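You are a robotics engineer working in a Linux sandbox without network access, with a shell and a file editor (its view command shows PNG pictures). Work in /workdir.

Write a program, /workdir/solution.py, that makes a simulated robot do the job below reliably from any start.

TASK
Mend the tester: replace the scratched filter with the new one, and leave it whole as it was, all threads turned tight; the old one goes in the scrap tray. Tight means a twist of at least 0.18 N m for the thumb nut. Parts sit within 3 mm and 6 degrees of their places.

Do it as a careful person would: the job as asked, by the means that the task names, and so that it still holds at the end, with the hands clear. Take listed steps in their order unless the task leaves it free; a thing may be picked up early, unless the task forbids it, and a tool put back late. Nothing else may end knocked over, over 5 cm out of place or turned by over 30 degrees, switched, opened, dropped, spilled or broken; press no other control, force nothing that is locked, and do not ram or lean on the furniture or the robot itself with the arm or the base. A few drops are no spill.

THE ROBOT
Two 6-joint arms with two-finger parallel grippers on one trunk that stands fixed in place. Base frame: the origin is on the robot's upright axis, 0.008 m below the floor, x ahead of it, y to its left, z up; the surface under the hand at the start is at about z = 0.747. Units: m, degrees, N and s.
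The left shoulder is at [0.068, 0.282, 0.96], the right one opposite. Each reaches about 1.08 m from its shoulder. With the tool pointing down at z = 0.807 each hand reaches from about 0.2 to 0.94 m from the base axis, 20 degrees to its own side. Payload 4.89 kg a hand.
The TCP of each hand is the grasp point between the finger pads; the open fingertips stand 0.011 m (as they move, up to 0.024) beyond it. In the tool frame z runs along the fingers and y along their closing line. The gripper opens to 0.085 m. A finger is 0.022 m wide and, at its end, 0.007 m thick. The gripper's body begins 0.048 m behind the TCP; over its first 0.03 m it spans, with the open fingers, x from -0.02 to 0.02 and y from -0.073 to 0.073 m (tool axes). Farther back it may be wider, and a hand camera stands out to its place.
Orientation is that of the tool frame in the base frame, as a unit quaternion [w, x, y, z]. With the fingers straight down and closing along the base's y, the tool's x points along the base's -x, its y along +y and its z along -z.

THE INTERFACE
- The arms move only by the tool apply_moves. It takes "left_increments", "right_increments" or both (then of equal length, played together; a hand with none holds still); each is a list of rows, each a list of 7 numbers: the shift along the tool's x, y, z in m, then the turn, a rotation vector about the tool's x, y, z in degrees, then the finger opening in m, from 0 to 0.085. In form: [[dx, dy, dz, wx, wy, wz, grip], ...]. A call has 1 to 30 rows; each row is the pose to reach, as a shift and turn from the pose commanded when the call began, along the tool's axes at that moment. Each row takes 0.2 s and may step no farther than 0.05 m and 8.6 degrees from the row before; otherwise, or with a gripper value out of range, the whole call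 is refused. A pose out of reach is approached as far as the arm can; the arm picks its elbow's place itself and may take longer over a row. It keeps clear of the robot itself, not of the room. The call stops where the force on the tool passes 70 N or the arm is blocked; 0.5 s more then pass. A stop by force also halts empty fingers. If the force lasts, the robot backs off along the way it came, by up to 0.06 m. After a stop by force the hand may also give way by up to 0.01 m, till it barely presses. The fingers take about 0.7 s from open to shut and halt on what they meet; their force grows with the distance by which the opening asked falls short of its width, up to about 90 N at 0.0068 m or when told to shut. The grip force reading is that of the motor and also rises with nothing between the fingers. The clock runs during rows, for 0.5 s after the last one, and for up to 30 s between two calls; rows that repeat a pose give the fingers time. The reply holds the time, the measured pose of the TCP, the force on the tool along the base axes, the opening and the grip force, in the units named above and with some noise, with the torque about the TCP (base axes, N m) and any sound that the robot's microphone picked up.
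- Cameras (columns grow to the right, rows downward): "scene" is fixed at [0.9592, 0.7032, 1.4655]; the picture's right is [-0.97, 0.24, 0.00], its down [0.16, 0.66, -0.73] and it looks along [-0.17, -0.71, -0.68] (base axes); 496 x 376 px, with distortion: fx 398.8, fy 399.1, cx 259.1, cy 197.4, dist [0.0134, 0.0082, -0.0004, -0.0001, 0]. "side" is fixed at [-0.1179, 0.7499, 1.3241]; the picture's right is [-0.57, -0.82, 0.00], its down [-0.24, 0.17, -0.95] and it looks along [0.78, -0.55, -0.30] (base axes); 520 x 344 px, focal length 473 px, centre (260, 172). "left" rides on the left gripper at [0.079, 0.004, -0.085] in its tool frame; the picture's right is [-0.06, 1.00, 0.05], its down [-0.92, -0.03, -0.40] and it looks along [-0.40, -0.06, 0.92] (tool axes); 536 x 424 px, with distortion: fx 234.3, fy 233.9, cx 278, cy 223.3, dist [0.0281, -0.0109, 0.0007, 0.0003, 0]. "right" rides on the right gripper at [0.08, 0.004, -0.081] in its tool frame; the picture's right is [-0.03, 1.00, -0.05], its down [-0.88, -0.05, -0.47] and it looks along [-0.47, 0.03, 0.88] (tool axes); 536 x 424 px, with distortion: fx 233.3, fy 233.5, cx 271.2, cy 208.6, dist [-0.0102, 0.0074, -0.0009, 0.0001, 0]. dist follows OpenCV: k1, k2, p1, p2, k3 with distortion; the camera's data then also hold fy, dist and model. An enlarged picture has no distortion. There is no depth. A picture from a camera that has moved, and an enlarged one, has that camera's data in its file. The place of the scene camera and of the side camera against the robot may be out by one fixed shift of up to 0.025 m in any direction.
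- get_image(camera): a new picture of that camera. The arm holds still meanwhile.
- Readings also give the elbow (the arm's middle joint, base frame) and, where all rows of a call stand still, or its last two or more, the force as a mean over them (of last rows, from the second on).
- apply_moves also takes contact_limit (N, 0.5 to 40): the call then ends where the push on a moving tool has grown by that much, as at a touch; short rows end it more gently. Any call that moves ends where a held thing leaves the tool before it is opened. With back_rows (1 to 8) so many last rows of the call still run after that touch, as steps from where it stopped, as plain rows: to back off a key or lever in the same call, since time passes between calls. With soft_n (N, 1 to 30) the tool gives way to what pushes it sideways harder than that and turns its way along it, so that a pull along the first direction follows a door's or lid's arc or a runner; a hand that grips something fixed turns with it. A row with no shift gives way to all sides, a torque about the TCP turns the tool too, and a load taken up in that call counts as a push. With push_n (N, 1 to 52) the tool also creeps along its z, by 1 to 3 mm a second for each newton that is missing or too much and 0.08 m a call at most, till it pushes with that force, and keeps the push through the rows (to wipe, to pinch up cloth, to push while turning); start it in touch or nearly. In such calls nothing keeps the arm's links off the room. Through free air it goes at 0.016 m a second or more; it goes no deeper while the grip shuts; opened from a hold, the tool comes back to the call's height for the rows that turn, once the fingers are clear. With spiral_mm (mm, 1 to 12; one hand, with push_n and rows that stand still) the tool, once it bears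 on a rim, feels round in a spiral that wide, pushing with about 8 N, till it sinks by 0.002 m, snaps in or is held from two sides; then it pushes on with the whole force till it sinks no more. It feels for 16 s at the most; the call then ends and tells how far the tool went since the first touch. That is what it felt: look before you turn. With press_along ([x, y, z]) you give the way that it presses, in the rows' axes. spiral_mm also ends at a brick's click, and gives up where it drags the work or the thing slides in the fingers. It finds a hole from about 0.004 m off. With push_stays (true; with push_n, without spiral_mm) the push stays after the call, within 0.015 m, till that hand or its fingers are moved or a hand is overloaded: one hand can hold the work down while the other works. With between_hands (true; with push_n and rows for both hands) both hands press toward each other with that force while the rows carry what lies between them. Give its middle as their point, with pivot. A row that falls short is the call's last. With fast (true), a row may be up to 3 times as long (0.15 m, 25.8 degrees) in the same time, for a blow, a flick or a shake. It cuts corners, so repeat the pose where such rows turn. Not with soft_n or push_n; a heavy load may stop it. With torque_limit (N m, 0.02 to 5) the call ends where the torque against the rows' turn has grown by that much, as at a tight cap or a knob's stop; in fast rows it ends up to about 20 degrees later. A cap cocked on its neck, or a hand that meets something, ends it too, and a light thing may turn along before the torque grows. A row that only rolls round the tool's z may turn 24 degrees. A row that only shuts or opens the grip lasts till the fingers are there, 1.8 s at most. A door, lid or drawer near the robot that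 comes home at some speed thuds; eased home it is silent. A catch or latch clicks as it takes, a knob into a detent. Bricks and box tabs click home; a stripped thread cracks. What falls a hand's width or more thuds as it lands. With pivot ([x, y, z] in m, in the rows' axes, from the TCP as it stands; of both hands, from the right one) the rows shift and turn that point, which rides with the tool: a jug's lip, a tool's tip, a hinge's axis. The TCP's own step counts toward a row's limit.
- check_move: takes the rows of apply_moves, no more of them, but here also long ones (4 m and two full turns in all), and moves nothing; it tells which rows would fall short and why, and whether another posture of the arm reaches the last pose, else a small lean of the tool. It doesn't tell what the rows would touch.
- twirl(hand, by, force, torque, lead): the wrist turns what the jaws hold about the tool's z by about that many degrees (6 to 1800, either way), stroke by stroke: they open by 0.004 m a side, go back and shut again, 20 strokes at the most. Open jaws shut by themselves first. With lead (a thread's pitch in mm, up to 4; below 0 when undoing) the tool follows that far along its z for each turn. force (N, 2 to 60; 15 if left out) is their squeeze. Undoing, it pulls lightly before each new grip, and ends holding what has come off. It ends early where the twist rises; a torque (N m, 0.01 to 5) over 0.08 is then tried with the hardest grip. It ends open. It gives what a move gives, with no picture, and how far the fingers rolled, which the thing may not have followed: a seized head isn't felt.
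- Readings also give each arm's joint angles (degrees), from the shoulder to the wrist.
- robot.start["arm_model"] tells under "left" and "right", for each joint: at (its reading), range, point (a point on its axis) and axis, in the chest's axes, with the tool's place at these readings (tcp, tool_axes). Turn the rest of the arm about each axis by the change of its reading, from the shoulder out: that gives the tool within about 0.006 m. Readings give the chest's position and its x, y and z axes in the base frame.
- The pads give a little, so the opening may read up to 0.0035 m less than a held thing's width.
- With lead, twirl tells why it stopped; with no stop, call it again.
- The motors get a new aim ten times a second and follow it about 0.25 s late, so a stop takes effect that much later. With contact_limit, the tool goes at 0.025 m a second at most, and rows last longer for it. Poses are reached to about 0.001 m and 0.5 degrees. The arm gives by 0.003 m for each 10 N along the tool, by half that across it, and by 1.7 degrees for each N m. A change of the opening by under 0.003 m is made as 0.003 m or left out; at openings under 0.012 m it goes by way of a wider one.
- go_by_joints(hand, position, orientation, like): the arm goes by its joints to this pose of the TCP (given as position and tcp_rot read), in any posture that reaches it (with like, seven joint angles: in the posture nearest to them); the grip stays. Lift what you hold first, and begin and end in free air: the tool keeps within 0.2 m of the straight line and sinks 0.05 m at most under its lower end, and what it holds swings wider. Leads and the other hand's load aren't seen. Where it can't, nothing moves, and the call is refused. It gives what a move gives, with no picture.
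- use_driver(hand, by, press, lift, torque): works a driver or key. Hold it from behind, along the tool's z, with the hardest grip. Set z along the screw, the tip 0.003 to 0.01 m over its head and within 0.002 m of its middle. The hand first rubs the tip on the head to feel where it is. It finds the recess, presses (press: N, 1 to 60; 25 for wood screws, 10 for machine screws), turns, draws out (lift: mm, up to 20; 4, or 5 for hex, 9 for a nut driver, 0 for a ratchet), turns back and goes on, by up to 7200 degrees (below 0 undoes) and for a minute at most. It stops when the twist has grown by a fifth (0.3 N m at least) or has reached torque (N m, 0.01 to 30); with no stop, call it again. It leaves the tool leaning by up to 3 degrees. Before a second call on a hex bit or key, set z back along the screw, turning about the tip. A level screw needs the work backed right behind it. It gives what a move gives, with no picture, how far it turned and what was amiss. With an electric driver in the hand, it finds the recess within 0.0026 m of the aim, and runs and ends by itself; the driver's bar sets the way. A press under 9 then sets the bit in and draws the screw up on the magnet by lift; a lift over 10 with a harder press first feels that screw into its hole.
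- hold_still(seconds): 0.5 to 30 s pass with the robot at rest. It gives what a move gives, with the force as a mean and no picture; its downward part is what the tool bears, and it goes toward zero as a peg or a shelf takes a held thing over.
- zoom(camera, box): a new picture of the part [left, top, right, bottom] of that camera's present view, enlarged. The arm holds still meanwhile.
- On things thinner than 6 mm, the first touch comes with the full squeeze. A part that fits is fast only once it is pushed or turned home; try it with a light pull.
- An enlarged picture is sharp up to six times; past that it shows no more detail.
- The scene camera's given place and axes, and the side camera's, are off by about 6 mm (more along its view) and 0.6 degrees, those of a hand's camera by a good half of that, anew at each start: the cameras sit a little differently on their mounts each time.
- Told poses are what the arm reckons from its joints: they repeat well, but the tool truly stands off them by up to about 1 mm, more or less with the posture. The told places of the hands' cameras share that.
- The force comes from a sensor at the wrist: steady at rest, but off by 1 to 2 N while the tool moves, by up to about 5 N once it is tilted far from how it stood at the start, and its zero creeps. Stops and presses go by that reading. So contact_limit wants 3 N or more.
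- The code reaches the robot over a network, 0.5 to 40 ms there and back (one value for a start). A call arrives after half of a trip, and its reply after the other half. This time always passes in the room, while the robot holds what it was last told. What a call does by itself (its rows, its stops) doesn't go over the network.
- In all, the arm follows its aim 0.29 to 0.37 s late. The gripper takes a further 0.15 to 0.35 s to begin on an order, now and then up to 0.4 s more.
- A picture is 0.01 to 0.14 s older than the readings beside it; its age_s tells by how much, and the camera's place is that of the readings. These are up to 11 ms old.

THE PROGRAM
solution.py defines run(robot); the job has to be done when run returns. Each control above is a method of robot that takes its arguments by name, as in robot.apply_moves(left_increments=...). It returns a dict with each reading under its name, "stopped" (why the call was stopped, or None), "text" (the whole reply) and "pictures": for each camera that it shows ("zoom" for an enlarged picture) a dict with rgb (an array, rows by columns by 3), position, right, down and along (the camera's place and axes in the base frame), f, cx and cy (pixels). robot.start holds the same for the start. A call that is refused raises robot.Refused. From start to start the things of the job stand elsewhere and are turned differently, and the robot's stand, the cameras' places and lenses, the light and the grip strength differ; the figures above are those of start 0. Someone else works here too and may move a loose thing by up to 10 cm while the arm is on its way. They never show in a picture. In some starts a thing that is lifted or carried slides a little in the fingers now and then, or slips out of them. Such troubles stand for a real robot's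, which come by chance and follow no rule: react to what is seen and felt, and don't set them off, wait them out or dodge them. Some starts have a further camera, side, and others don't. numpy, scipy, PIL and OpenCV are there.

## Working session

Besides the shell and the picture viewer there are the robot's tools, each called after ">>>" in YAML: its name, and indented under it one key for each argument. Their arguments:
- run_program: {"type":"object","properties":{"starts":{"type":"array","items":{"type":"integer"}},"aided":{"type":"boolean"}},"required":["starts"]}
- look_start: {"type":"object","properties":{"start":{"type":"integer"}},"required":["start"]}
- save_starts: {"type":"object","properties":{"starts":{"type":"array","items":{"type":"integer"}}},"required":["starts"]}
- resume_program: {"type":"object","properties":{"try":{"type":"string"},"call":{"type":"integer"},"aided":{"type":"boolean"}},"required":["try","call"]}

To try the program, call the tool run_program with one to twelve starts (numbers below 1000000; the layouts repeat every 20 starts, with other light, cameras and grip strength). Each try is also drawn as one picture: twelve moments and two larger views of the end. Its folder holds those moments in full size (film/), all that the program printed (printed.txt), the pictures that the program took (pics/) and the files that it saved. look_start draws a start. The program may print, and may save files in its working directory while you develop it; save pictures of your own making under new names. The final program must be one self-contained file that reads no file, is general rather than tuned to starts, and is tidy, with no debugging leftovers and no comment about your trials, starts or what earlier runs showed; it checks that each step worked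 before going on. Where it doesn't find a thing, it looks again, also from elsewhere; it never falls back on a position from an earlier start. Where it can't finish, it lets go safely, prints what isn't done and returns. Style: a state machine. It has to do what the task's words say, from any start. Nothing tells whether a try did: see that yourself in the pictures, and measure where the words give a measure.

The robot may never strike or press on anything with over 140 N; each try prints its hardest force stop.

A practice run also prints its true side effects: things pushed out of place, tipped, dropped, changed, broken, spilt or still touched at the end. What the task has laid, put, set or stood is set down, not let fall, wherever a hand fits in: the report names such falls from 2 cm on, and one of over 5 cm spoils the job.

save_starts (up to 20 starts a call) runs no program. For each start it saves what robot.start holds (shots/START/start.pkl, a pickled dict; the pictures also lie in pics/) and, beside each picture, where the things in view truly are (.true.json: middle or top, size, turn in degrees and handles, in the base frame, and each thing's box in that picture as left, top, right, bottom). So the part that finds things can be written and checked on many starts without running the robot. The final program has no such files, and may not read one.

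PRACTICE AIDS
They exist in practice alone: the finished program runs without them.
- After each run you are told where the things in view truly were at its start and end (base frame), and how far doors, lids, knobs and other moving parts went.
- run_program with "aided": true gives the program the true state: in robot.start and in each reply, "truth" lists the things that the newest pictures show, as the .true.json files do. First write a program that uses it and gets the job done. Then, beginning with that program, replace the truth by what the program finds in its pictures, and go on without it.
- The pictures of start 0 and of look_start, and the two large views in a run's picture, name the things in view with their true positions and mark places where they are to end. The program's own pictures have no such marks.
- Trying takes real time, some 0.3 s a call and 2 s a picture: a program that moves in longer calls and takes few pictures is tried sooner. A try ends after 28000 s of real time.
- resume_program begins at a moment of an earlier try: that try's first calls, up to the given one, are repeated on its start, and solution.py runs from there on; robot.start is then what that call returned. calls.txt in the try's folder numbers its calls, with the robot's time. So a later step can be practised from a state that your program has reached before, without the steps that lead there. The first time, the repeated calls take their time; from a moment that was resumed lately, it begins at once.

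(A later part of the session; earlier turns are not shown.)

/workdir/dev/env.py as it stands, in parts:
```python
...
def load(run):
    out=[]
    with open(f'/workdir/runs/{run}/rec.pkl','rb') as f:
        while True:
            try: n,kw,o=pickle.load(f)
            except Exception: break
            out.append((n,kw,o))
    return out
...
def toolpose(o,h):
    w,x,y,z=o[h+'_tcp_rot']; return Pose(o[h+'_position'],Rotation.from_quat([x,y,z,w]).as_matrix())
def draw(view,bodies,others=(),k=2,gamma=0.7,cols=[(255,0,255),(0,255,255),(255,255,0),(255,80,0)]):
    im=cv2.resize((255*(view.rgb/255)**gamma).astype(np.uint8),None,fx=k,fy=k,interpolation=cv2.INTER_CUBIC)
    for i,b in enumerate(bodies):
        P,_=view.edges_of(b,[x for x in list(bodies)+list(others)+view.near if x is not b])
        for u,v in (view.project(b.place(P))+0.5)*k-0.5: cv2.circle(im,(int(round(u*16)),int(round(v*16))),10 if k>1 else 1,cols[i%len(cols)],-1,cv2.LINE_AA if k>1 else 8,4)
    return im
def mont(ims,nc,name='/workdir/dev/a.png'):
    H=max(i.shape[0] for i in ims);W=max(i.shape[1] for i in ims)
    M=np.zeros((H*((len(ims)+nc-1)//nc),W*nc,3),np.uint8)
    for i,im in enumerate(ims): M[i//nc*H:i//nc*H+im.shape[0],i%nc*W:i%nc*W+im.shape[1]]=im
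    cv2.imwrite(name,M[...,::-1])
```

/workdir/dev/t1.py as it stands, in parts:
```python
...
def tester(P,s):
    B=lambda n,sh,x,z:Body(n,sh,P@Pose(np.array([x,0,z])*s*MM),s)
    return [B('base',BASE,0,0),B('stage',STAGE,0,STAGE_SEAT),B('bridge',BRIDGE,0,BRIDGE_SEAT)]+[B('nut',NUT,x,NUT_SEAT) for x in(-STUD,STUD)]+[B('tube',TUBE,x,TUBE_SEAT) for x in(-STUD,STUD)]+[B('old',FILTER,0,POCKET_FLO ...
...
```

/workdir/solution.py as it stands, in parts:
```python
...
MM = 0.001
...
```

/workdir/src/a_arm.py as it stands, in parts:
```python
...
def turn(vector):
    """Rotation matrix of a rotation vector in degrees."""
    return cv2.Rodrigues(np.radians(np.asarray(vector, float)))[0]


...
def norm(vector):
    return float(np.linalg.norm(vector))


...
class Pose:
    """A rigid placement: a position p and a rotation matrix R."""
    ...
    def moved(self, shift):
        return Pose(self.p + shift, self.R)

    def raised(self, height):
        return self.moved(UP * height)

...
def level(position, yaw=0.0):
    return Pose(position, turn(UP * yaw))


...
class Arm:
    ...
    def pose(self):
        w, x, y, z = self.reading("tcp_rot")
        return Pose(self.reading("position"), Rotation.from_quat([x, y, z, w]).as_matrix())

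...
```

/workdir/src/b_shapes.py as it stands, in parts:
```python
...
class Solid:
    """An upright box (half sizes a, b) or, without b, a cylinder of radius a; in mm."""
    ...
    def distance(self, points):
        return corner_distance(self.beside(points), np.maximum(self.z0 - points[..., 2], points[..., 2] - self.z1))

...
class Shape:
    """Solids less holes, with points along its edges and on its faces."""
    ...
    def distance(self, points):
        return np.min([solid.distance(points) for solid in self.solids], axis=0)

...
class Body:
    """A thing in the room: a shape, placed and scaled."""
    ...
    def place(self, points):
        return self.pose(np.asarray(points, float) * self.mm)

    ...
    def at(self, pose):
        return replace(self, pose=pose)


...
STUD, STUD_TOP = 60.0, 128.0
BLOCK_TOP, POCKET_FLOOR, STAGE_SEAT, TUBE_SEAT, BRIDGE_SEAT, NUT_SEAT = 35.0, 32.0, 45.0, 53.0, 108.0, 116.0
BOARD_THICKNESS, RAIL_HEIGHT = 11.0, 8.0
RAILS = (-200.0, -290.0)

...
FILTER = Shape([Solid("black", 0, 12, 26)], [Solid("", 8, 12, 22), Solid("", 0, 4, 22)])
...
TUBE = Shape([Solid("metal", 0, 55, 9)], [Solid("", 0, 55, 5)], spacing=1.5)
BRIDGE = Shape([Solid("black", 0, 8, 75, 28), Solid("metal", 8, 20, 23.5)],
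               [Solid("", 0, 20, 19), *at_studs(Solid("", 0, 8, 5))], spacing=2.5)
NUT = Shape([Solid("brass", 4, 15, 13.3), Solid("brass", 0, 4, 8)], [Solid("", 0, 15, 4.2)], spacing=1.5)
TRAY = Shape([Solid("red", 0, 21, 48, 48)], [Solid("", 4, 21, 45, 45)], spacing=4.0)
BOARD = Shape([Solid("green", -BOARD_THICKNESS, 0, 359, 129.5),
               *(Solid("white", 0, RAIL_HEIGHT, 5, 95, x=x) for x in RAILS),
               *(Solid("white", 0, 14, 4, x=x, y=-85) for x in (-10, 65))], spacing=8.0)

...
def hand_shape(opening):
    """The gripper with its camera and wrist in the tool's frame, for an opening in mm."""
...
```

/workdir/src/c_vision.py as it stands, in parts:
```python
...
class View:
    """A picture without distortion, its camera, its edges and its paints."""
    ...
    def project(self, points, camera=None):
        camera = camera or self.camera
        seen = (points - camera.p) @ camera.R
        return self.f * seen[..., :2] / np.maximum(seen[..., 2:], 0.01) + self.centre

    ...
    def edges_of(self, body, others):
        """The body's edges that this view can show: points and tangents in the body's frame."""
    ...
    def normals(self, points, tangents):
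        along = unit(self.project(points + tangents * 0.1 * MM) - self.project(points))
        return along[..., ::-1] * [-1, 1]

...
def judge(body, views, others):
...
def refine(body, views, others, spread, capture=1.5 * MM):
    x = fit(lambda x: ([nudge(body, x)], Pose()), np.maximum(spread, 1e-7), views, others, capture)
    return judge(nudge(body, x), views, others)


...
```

View /workdir/dev/a.png

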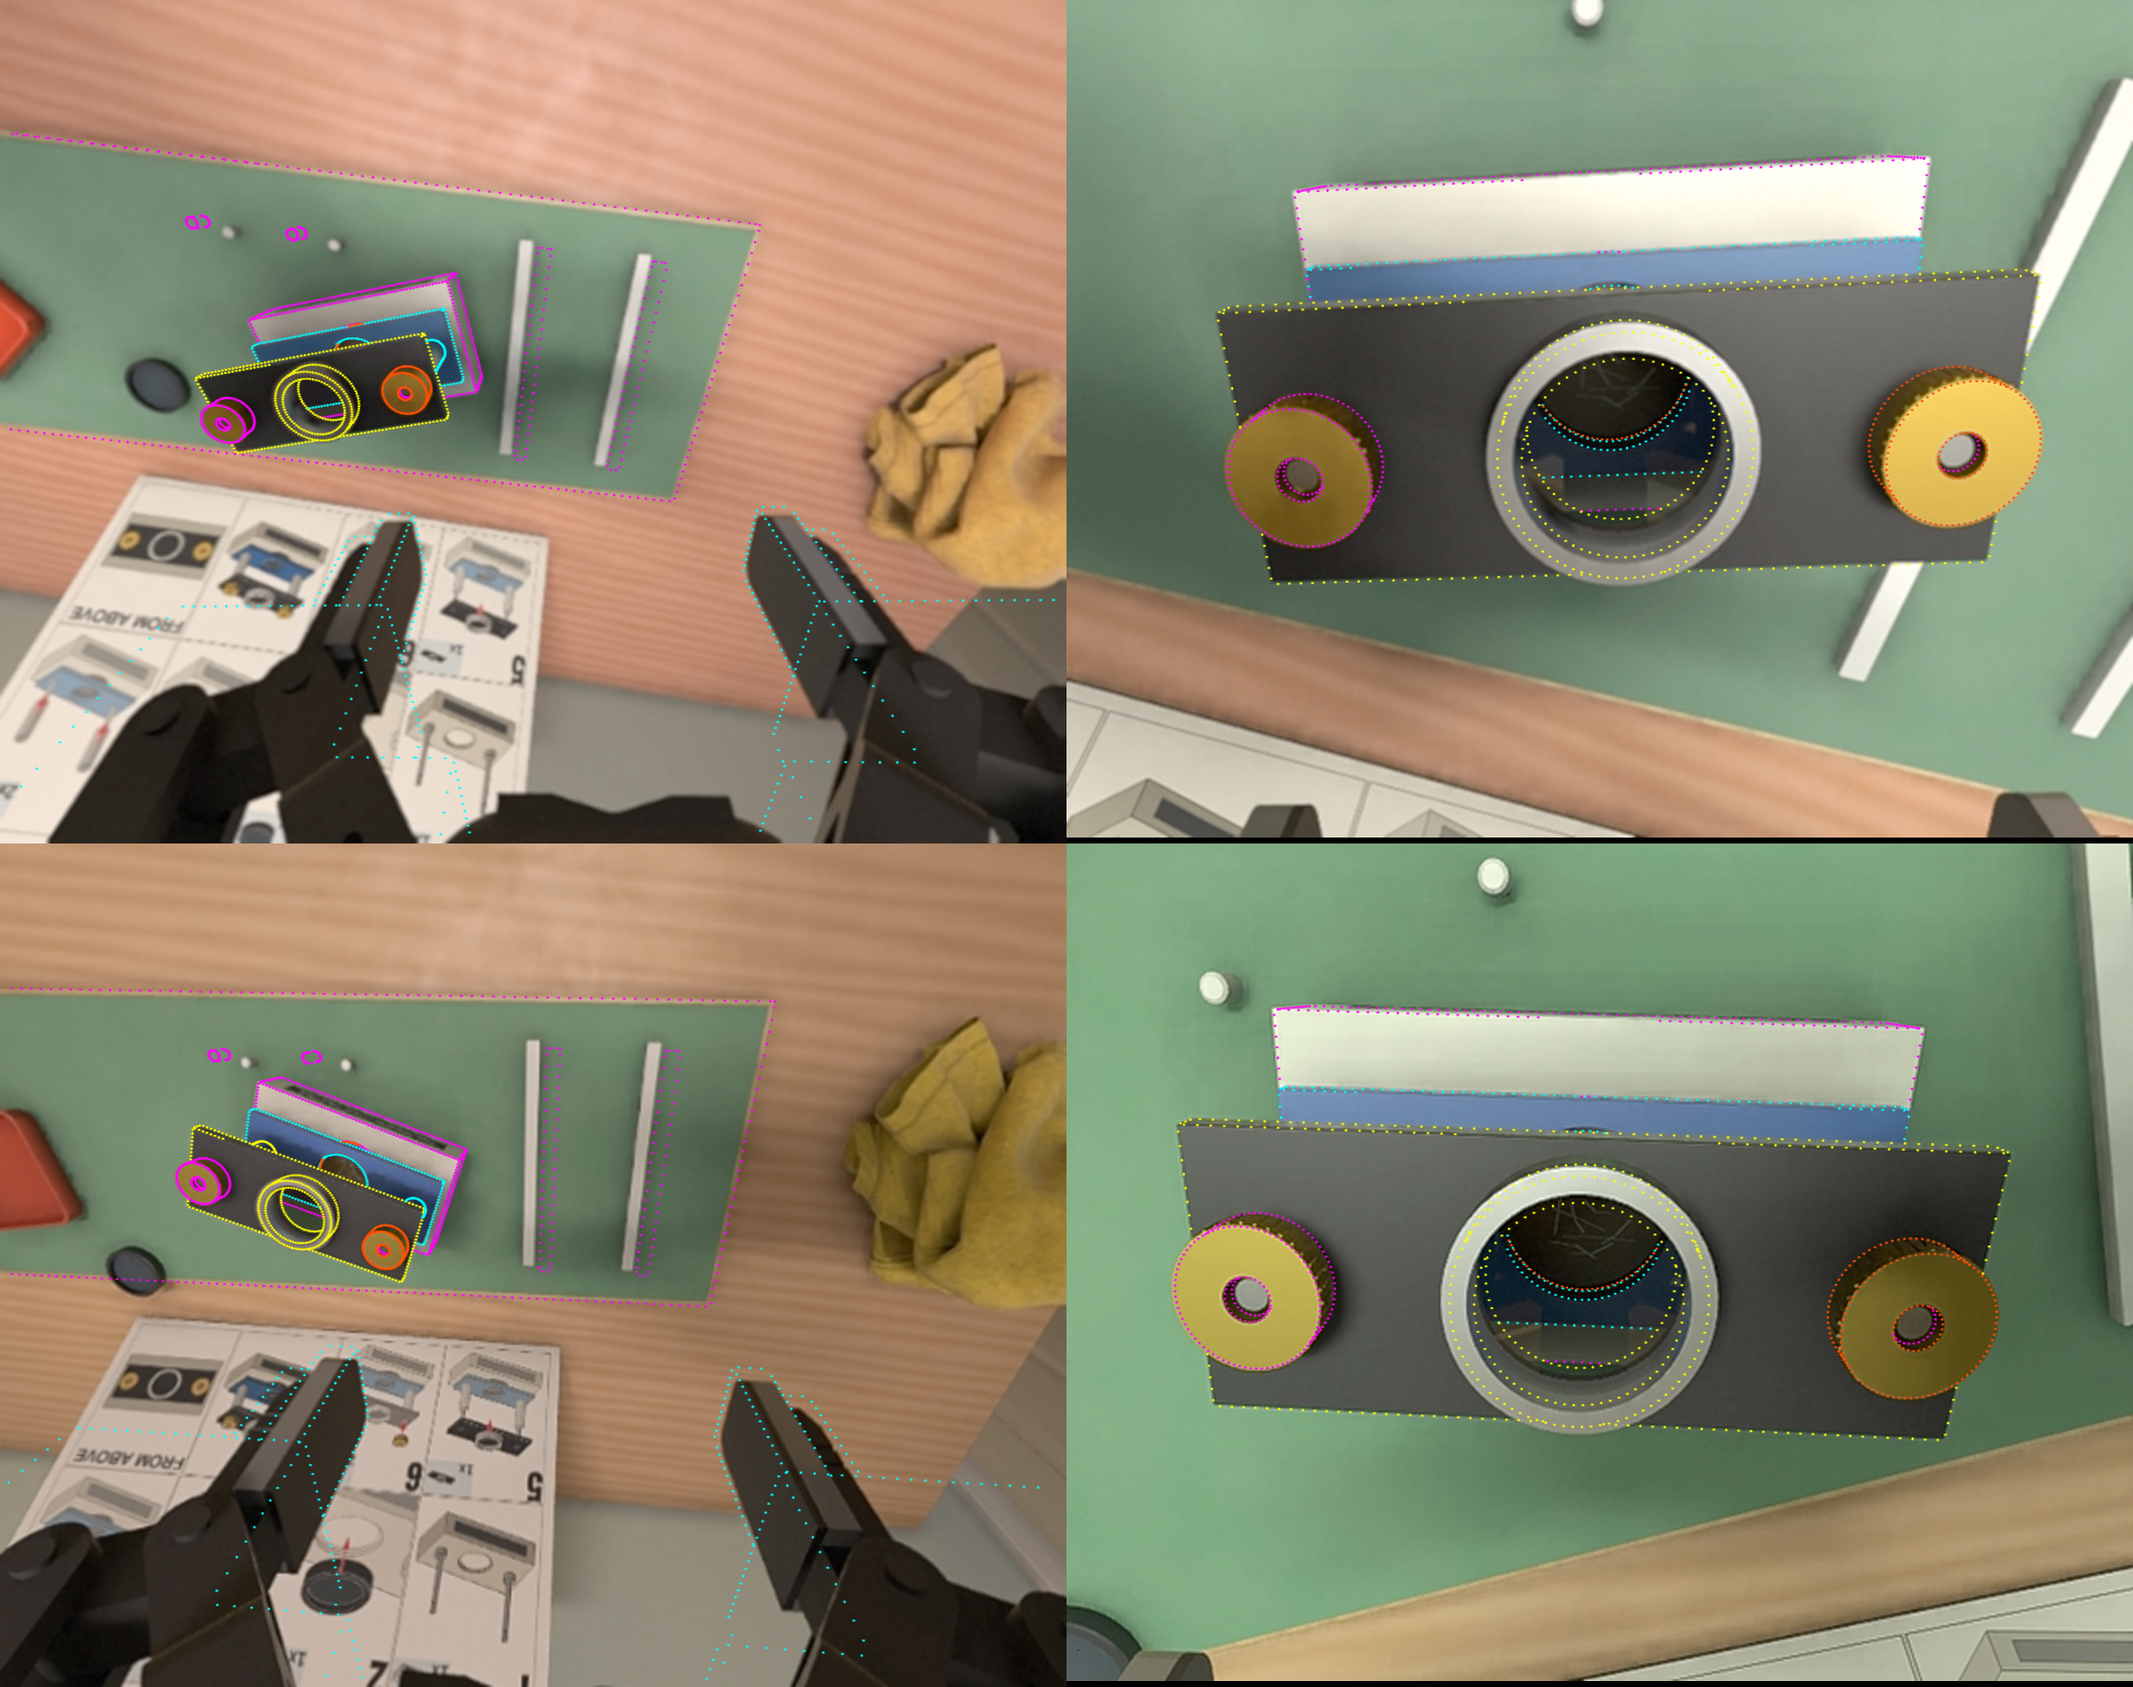

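```bash
cd /workdir; python3 - <<'E'
s=open('/workdir/src/b_shapes.py').read()
s=s.replace('Solid("metal", 8, 20, 23.5)','Solid("metal", 8, 20, 26)').replace('Solid("", 0, 20, 19)','Solid("", 0, 20, 21)')
s=s.replace('RAILS = (-200.0, -290.0)','RAILS = (-187.0, -280.0)').replace('for x in (-10, 65)','for x in (-37, 37)').replace('y=-85)','y=-83)').replace('5, 95, x=x)','5, 95, x=x, y=-4)')
s=s.replace('Solid("brass", 4, 15, 13.3)','Solid("brass", 4, 15, 13)')
open('/workdir/src/b_shapes.py','w').write(s)
E
cat > dev/dims.py <<'E'
def energy(body,views,others,sel):
    tot=[];
    for v in views:
        P,Tn=v.edges_of(body,others+v.near)
        k=np.abs(sel.distance(P))<0.05; P,Tn=P[k],Tn[k]
        if not len(P): continue
        W=body.place(P); px=v.project(W).astype(np.float32); n=v.normals(W,Tn@body.pose.R.T)
        du,dv=(cv2.remap(s,px[None,:,0],px[None,:,1],cv2.INTER_CUBIC)[0] for s in v.slopes)
        tot.append(np.sqrt(np.linalg.norm(du*n[:,:1]+dv*n[:,1:],axis=1)))
    return np.concatenate(tot).mean() if tot else 0
def scan(cases,kind,i,attr,rng,step):
    out=[]
    for body,views,others in cases:
        sh=body.shape; so=getattr(sh,kind)[i]; vals=getattr(so,attr)+np.arange(-rng,rng+1e-9,step); E=[]
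        for val in vals:
            l={'solids':list(sh.solids),'holes':list(sh.holes)}; n=l[kind][i]=replace(so,**{attr:val})
            E.append(energy(replace(body,shape=Shape(l['solids'],l['holes'],sh.spacing)),views,others,n))
        out.append(vals[np.argmax(E)])
    print(body.name,kind,i,attr,getattr(so,attr),'->',np.round(out,2),'median',round(float(np.median(out)),2))
E
cat > dev/t2.py <<'E'
__name__='x'; exec(open('/workdir/dev/t1.py').read()); exec(open('/workdir/dev/dims.py').read())
C={}
for s in (2,3,6,8,11,13):
    V,T=views(f'005_start{s}')
    b=T['tester base']; sc=b['size'][0]/.16; P=level([*b['centre'][:2],b['foot_top_z'][0]],b['yaw'])
    def build(x):
        bs=tester(level(P.p+x[:3],P.yaw+x[3]),sc+x[4])
        bs[3]=bs[3].at(bs[3].pose.raised(x[11])); bs[4]=bs[4].at(bs[4].pose.raised(x[12]))
        return bs,Pose(x[5:8],turn(x[8:11]))
    x=fit(build,[.003]*3+[2,.02]+[.004]*3+[.4]*3+[.001]*2,V[:8],[],capture=4*MM)
    bs,m=build(x); tool=V[0].near[0].pose
    print(s,x[:3]*1e3,x[3:5],'cam(tool)',tool.R.T@V[0].camera.R@x[5:8]*1e3,x[8:11],x[11:]*1e3)
    for v in V: v.camera=v.camera@m
    print([(b.name,round(j.edges,2),round(j.paint,2),round(float(j.seen),2)) for b in bs[:5] for j in [judge(b,V[3:8:2],[o for o in bs if o is not b])]])
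    for v in V[:8]:
        y=fit(lambda y:([b.at(b.pose.moved(y)) for b in bs],Pose()),[.002]*3,[v],[]); print('  ',np.round(y*1e3,2),end='')
    print()
    w=T['work board']; board=Body('board',BOARD,level([*w['centre'][:2],bs[0].pose.p[2]],w['yaw']),bs[0].scale)
    board=refine(board,V[:8],bs,[0,0,0,0,0,1]).body
    t=T['new filter']; fl=refine(Body('new',FILTER,level([*t['centre'][:2],bs[0].pose.p[2]]),bs[0].scale),V[:8],bs,[.002,.002,0,0,0,0]).body
    t=T['scrap tray']; tr=refine(Body('tray',TRAY,level([*t['centre'][:2],bs[0].pose.p[2]],t['yaw']),t['size'][0]/.096),V[:8],bs,[.002,.002,0,0,0,1]).body
    bs+=[board,fl,tr]
    for b in bs: C.setdefault(b.name,[]).append((b,V[:8] if b.name in('board','new','tray','stage') else V[3:8:2],[o for o in bs if o is not b]))
for a in('a','b'): scan(C['board'],'solids',0,a,8,0.5)
for i in(1,2):
    for a,r in(('x',4),('y',5),('a',2),('b',5),('z1',4)): scan(C['board'],'solids',i,a,r,0.5)
for i in(3,4):
    for a,r in(('x',4),('y',5),('a',2),('z1',4)): scan(C['board'],'solids',i,a,r,0.5)
scan(C['bridge'],'solids',1,'a',1,.1);scan(C['bridge'],'holes',0,'a',1,.1);scan(C['bridge'],'solids',0,'a',1,.1);scan(C['bridge'],'solids',0,'b',1,.1)
scan(C['nut'],'solids',0,'a',1,.1);scan(C['nut'],'holes',0,'a',1,.1);scan(C['nut'],'solids',0,'z0',2,.25)
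scan(C['base'],'solids',0,'a',1,.1);scan(C['base'],'solids',0,'b',1,.1);scan(C['base'],'solids',0,'z1',2,.25)
scan(C['new'],'solids',0,'a',1,.2);scan(C['new'],'holes',0,'a',2,.2);scan(C['new'],'holes',0,'z0',3,.5)
scan(C['tray'],'solids',0,'a',3,.5);scan(C['tray'],'holes',0,'a',3,.5)
E
python3 dev/t2.py
```

```text
2 [-0.4187 -0.1362 -1.8057] [-0.1218 -0.0115] cam(tool) [-0.0913 -1.9506  0.0712] [-0.0537 -0.3974 -0.1305] [2.7618 4.0785]
[('base', 0.77, 0.9, 0.33), ('stage', 0.49, 0.56, 0.39), ('bridge', 0.55, 0.92, 0.81), ('nut', 0.46, 0.87, 1.0), ('nut', 0.5, 0.99, 1.0)]
   [-0.03  0.16  0.38]   [ 0.18 -0.05 -0.36]   [-0.05 -0.15 -0.12]   [ 0.1   0.18 -0.07]   [ 0.01 -0.11  0.3 ]   [ 0.09  0.5  -0.39]   [-0.35 -0.51 -0.91]   [0.06 0.43 0.69]
3 [-0.0615  0.2898  1.8638] [-0.0834 -0.0091] cam(tool) [-1.7326 -6.2525  4.9178] [-0.3927  0.2455 -0.229 ] [0.492  1.8945]
[('base', 0.74, 0.9, 0.36), ('stage', 0.59, 0.75, 0.35), ('bridge', 0.54, 0.93, 0.8), ('nut', 0.49, 1.0, 1.0), ('nut', 0.5, 0.99, 1.0)]
   [ 0.51 -0.07 -0.52]   [ 0.37 -0.02  0.  ]   [-0.07 -0.35 -0.08]   [-0.16 -0.05  0.14]   [-0.06 -0.45  0.3 ]   [0.06 0.06 0.09]   [0.03 0.26 0.37]   [0.03 0.07 0.12]
6 [-0.6252  0.1695 -0.0503] [ 0.122  -0.0046] cam(tool) [ 1.6663 -3.2931 -0.9065] [0.2201 0.1061 0.2886] [0.934  1.1169]
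[('base', 0.61, 0.81, 0.35), ('stage', 0.57, 0.59, 0.41), ('bridge', 0.51, 0.94, 0.81), ('nut', 0.45, 0.87, 1.0), ('nut', 0.51, 1.0, 1.0)]
   [ 0.49 -0.38 -0.94]   [ 0.16 -0.1   0.1 ]   [ 0.07 -0.26 -0.04]   [-0.21 -0.1   0.41]   [ 0.08 -0.31  0.64]   [ 0.04 -1.12  1.41]   [ 0.17 -0.44 -0.6 ]   [-0.06  0.85  1.04]
8 [ 0.3631  0.6732 -2.3371] [ 0.2696 -0.0082] cam(tool) [-2.1667  0.4422 -4.4063] [-0.3766  0.1379 -0.2098] [1.264  2.1816]
[('base', 0.38, 0.87, 0.45), ('stage', 0.52, 0.61, 0.36), ('bridge', 0.49, 0.94, 0.81), ('nut', 0.43, 1.0, 1.0), ('nut', 0.41, 0.79, 1.0)]
   [-0.    0.33  0.1 ]   [0.29 0.12 0.33]   [ 0.11  0.06 -0.17]   [ 0.45  0.03 -1.62]   [-0.37 -0.2   0.08]   [-0.17 -1.65  1.87]   [-0.05  0.47  0.93]   [-0.1  -0.12 -0.21]
11 [-0.46   -0.4364  0.3858] [ 0.143  -0.0073] cam(tool) [0.4502 2.2778 1.9079] [0.4235 0.1846 0.0793] [0.6231 1.378 ]
[('base', 0.74, 0.86, 0.37), ('stage', 0.53, 0.68, 0.4), ('bridge', 0.53, 0.94, 0.81), ('nut', 0.42, 1.0, 1.0), ('nut', 0.52, 1.0, 1.0)]
   [-0.08  0.28  0.43]   [ 0.32  0.23 -0.6 ]   [-0.07 -0.21  0.31]   [-0.32  0.03  0.79]   [-0.09 -0.02 -0.15]   [-0.25 -0.62  0.46]   [-0.09 -0.15 -0.21]   [0.   0.26 0.15]
13 [-0.3129  0.4926  1.4668] [-0.3986 -0.0028] cam(tool) [-2.412   0.6421  1.9598] [-0.1236  0.0166  0.0438] [1.7889 0.628 ]
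[('base', 0.61, 0.95, 0.34), ('stage', 0.5, 0.75, 0.44), ('bridge', 0.5, 0.97, 0.82), ('nut', 0.49, 0.95, 1.0), ('nut', 0.36, 0.83, 1.0)]
   [ 0.03 -0.04 -0.38]   [ 0.08  0.17 -0.01]   [ 0.1   0.04 -0.2 ]   [-0.11 -0.    0.12]   [-0.14  0.73 -0.77]   [ 0.13 -0.38  0.82]   [ 0.15 -0.56 -1.13]   [ 0.29 -0.52 -0.26]
board solids 0 a 359 -> [357.5 356.5 357.  357.5 356.5 356. ] median 356.75
board solids 0 b 129.5 -> [128.  126.  126.  126.  126.5 127. ] median 126.25
board solids 1 x -187.0 -> [-187.  -187.  -187.5 -188.  -186.5 -187. ] median -187.0
board solids 1 y -4 -> [-7.5 -5.  -3.5 -4.  -3.  -1.5] median -3.75
board solids 1 a 5 -> [5.  5.5 5.  5.5 5.  5. ] median 5.0
board solids 1 b 95 -> [92.  96.  95.5 96.  94.5 94. ] median 95.0
board solids 1 z1 8.0 -> [8.5 8.  8.5 9.5 7.5 9.5] median 8.5
board solids 2 x -280.0 -> [-278.  -278.5 -278.  -279.5 -277.5 -278. ] median -278.0
board solids 2 y -4 -> [-8.5 -4.  -3.5 -4.  -1.5  0.5] median -3.75
board solids 2 a 5 -> [4.5 3.5 3.  5.  3.  7. ] median 4.0
board solids 2 b 95 -> [90.  96.  95.5 96.  93.  99.5] median 95.75
board solids 2 z1 8.0 -> [7.5 6.5 7.  8.  5.  6. ] median 6.75
board solids 3 x -37 -> [-38.  -40.5 -41.  -41.  -40.5 -41. ] median -40.75
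board solids 3 y -83 -> [-81.5 -80.  -82.  -80.5 -79.  -84. ] median -81.0
board solids 3 a 4 -> [3.  2.  2.  2.  2.  2.5] median 2.0
board solids 3 z1 14 -> [15. 18. 10. 18. 10. 10.] median 12.5
board solids 4 x 37 -> [41.  39.5 38.5 39.5 39.5 38. ] median 39.5
board solids 4 y -83 -> [-85.5 -79.  -81.  -80.  -81.  -80.5] median -80.75
board solids 4 a 4 -> [2.5 2.  3.  2.  2.  2.5] median 2.25
board solids 4 z1 14 -> [16.5 16.5 15.  16.  16.  14. ] median 16.0
bridge solids 1 a 26 -> [25.1 25.2 25.3 25.5 25.2 25.2] median 25.2
bridge holes 0 a 21 -> [20.5 20.3 20.4 20.3 20.5 20.4] median 20.4
bridge solids 0 a 75 -> [75.3 75.2 75.4 75.5 75.3 75.3] median 75.3
bridge solids 0 b 28 -> [28.1 28.  28.  28.1 28.1 28. ] median 28.05
nut solids 0 a 13 -> [13.6 13.5 13.7 13.5 13.7 13.6 13.7 13.8 13.6 13.5 13.5 13.7] median 13.6
nut holes 0 a 4.2 -> [4.2 4.3 4.2 3.8 4.1 4.  4.  3.9 4.3 4.2 4.1 4.2] median 4.15
nut solids 0 z0 4 -> [3.5  3.5  3.25 3.75 3.5  4.   3.25 3.75 3.25 4.   4.25 3.75] median 3.62
base solids 0 a 80 -> [80.6 80.8 80.8 80.9 80.8 80.8] median 80.8
base solids 0 b 45 -> [45.2 45.4 45.3 45.6 44.9 45.5] median 45.35
base solids 0 z1 35.0 -> [36.75 37.   37.   37.   34.5  37.  ] median 37.0
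new solids 0 a 26 -> [25.6 25.4 25.2 25.8 25.  25. ] median 25.3
new holes 0 a 22 -> [24. 24. 24. 24. 24. 24.] median 24.0
new holes 0 z0 8 -> [11.   6.  11.   6.5  7.  11. ] median 9.0
tray solids 0 a 48 -> [45.5 45.  45.5 45.5 45.5 45. ] median 45.5
tray holes 0 a 45 -> [45.  48.  44.5 45.  45.5 48. ] median 45.25
```

```bash
cd /workdir; python3 - <<'E'
s=open('/workdir/src/b_shapes.py').read()
s=s.replace('Solid("metal", 8, 20, 26)','Solid("metal", 8, 20, 25)').replace('Solid("", 0, 20, 21)','Solid("", 0, 20, 20)')
s=s.replace('RAILS = (-187.0, -280.0)','RAILS = (-187.0, -277.0)').replace('for x in (-37, 37)','for x in (-40, 40)').replace('y=-83)','y=-81)').replace('0, 14, 4, x','0, 15, 3.7, x')
s=s.replace('Solid("brass", 4, 15, 13)','Solid("brass", 4, 15, 13.4)').replace('= 35.0, 32.0','= 36.0, 32.0').replace('359, 129.5','356.5, 126.5')
open('/workdir/src/b_shapes.py','w').write(s)
s=open('/workdir/dev/t2.py').read()
i=s.index("for a in('a','b'): scan(C['board']"); j=s.index("scan(C['bridge'],'solids',1,'a'")
s=s[:i]+s[j:]+"scan(C['bridge'],'solids',1,'z1',2,.25);scan(C['bridge'],'solids',0,'z0',2,.25);scan(C['stage'],'solids',0,'z1',2,.25);scan(C['stage'],'solids',0,'a',1,.1);scan(C['stage'],'solids',0,'b',1,.1)\n"
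open('/workdir/dev/t2.py','w').write(s)
E
python3 dev/t2.py
```

```text
2 [-0.4826 -0.3012 -0.1495] [-0.1733 -0.007 ] cam(tool) [ 0.17   -1.7819 -1.7221] [-0.0777 -0.4345 -0.1037] [2.02   2.8332]
[('base', 0.85, 0.88, 0.34), ('stage', 0.56, 0.6, 0.38), ('bridge', 0.81, 0.92, 0.8), ('nut', 0.94, 0.86, 1.0), ('nut', 0.87, 0.98, 1.0)]
   [-0.12  0.13  0.35]   [ 0.02  0.05 -0.33]   [-0.02  0.01 -0.12]   [-0.01 -0.07  0.02]   [ 0.02  0.17 -0.01]   [-0.01  0.04 -0.13]   [-0.02  0.04  0.06]   [0.03 0.06 0.09]
3 [-0.092  -0.1593  2.4383] [-0.1335 -0.0054] cam(tool) [-1.6841 -6.0544  4.2613] [-0.3991  0.1596 -0.2174] [0.2295 0.6226]
[('base', 0.83, 0.91, 0.36), ('stage', 0.59, 0.76, 0.35), ('bridge', 0.82, 0.93, 0.8), ('nut', 0.85, 0.99, 1.0), ('nut', 0.86, 0.99, 1.0)]
   [ 0.35  0.04 -0.34]   [ 0.53  0.26 -0.51]   [ 0.09 -0.1  -0.18]   [-0.05 -0.04 -0.05]   [0.05 0.15 0.08]   [-0.01 -0.06  0.07]   [-0.03 -0.04  0.21]   [-0.02  0.05  0.09]
6 [-0.5188 -0.0287  0.7744] [ 0.1181 -0.0004] cam(tool) [ 1.9283 -3.0592 -1.6915] [0.1455 0.0379 0.2644] [0.1488 0.0282]
[('base', 0.63, 0.8, 0.35), ('stage', 0.61, 0.63, 0.41), ('bridge', 0.8, 0.94, 0.81), ('nut', 0.8, 0.86, 1.0), ('nut', 0.82, 1.0, 1.0)]
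   [ 0.4  -0.37 -0.88]   [ 0.16  0.02 -0.31]   [ 0.1  -0.08 -0.14]   [-0.08 -0.22  0.02]   [0.   0.16 0.29]   [-0.04  0.01  0.21]   [0.03 0.11 0.27]   [0.04 0.14 0.08]
8 [ 0.3349  0.5724 -2.7434] [ 0.2427 -0.0008] cam(tool) [-2.8691  0.6049 -4.7215] [-0.2145  0.0748 -0.2281] [0.6083 1.3995]
[('base', 0.63, 0.89, 0.44), ('stage', 0.43, 0.64, 0.35), ('bridge', 0.78, 0.93, 0.8), ('nut', 0.77, 1.0, 1.0), ('nut', 0.71, 0.79, 1.0)]
   [ 0.03  0.04 -0.42]   [ 0.5   0.46 -1.1 ]   [ 0.32  0.1  -0.15]   [ 0.1   0.06 -0.07]   [-0.1   0.18  0.06]   [-0.03 -0.24  0.22]   [ 0.   -0.15  0.17]   [-0.09  0.02 -0.08]
11 [-0.4756 -0.6741  0.9106] [ 0.0979 -0.002 ] cam(tool) [0.4686 2.4353 1.084 ] [0.429  0.1372 0.1045] [0.0951 0.343 ]
[('base', 0.62, 0.87, 0.37), ('stage', 0.66, 0.72, 0.39), ('bridge', 0.84, 0.94, 0.81), ('nut', 0.9, 1.0, 1.0), ('nut', 0.93, 1.0, 1.0)]
   [-0.04  0.15 -0.05]   [ 0.63  0.62 -1.73]   [ 0.08 -0.01  0.03]   [-0.16  0.02  0.41]   [-0.09  0.06 -0.02]   [ 0.   -0.04  0.04]   [-0.04 -0.08 -0.32]   [ 0.03 -0.03 -0.13]
13 [-0.2836  0.6953  1.4307] [-0.3343  0.0013] cam(tool) [-2.155   0.6106  2.0162] [-0.1785  0.0353  0.0017] [ 0.6657 -0.0252]
[('base', 0.76, 0.94, 0.34), ('stage', 0.63, 0.76, 0.42), ('bridge', 0.8, 0.97, 0.82), ('nut', 0.83, 0.92, 1.0), ('nut', 0.8, 0.8, 1.0)]
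   [ 0.24 -0.43 -0.83]   [-0.12 -0.01 -0.08]   [ 0.12 -0.09 -0.35]   [-0.01 -0.08 -0.03]   [-0.02 -0.02  0.29]   [-0.03  0.1   0.15]   [ 0.08 -0.03  0.09]   [ 0.07 -0.   -0.07]
bridge solids 1 a 25 -> [25.1 25.2 25.2 25.2 25.1 25.1] median 25.15
bridge holes 0 a 20 -> [20.4 20.2 20.3 20.2 20.4 20.3] median 20.3
bridge solids 0 a 75 -> [75.  74.8 74.8 74.7 75.  74.7] median 74.8
bridge solids 0 b 28 -> [28.  27.8 27.8 27.8 27.9 27.9] median 27.85
nut solids 0 a 13.4 -> [13.5 13.6 13.6 13.6 13.6 13.6 13.7 13.7 13.5 13.6 13.6 13.7] median 13.6
nut holes 0 a 4.2 -> [4.3 4.3 4.2 4.1 4.1 4.3 4.1 4.1 4.3 4.3 4.2 4.2] median 4.2
nut solids 0 z0 4 -> [4.5  4.5  5.   4.75 4.75 5.   4.5  5.   5.   4.5  5.   5.  ] median 4.88
base solids 0 a 80 -> [79.9 79.9 80.  80.  79.9 79.9] median 79.9
base solids 0 b 45 -> [44.9 45.2 45.  45.2 44.6 44.9] median 44.95
base solids 0 z1 36.0 -> [35.75 36.5  36.5  36.25 34.   35.75] median 36.0
new solids 0 a 26 -> [25.4 25.4 25.  25.8 25.  25.8] median 25.4
new holes 0 a 22 -> [24.  24.  24.  24.  24.  23.4] median 24.0
new holes 0 z0 8 -> [11.   6.5 11.   6.5  7.   9. ] median 8.0
tray solids 0 a 48 -> [45.5 45.  45.5 45.5 45.5 45. ] median 45.5
tray holes 0 a 45 -> [45.  48.  45.  45.  45.5 48. ] median 45.25
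bridge solids 1 z1 20 -> [19.75 20.   20.   20.   20.25 20.  ] median 20.0
bridge solids 0 z0 0 -> [2. 2. 2. 2. 2. 2.] median 2.0
stage solids 0 z1 8 -> [8.25 8.25 8.25 8.25 8.25 8.25] median 8.25
stage solids 0 a 75 -> [74.5 74.5 75.  75.  74.8 75.4] median 74.9
stage solids 0 b 28 -> [27.9 27.7 27.9 27.5 28.  27.8] median 27.85
```

```bash
cd /workdir; cat > dev/t3.py <<'E'
exec(open('/workdir/dev/env.py').read())
ims=[]
for s,c in((10,'scene'),(10,'side'),(30,'scene'),(30,'side'),(16,'scene'),(12,'scene')):
    d=pickle.load(open(f'shots/{s}/start.pkl','rb')); v=View(d['pictures'][c])
    ims.append(draw(v,[Body('h',hand_shape(85),toolpose(d,h)) for h in('left',)],k=1.4))
mont(ims,3)
E
python3 dev/t3.py
```

```text
(no output)
```

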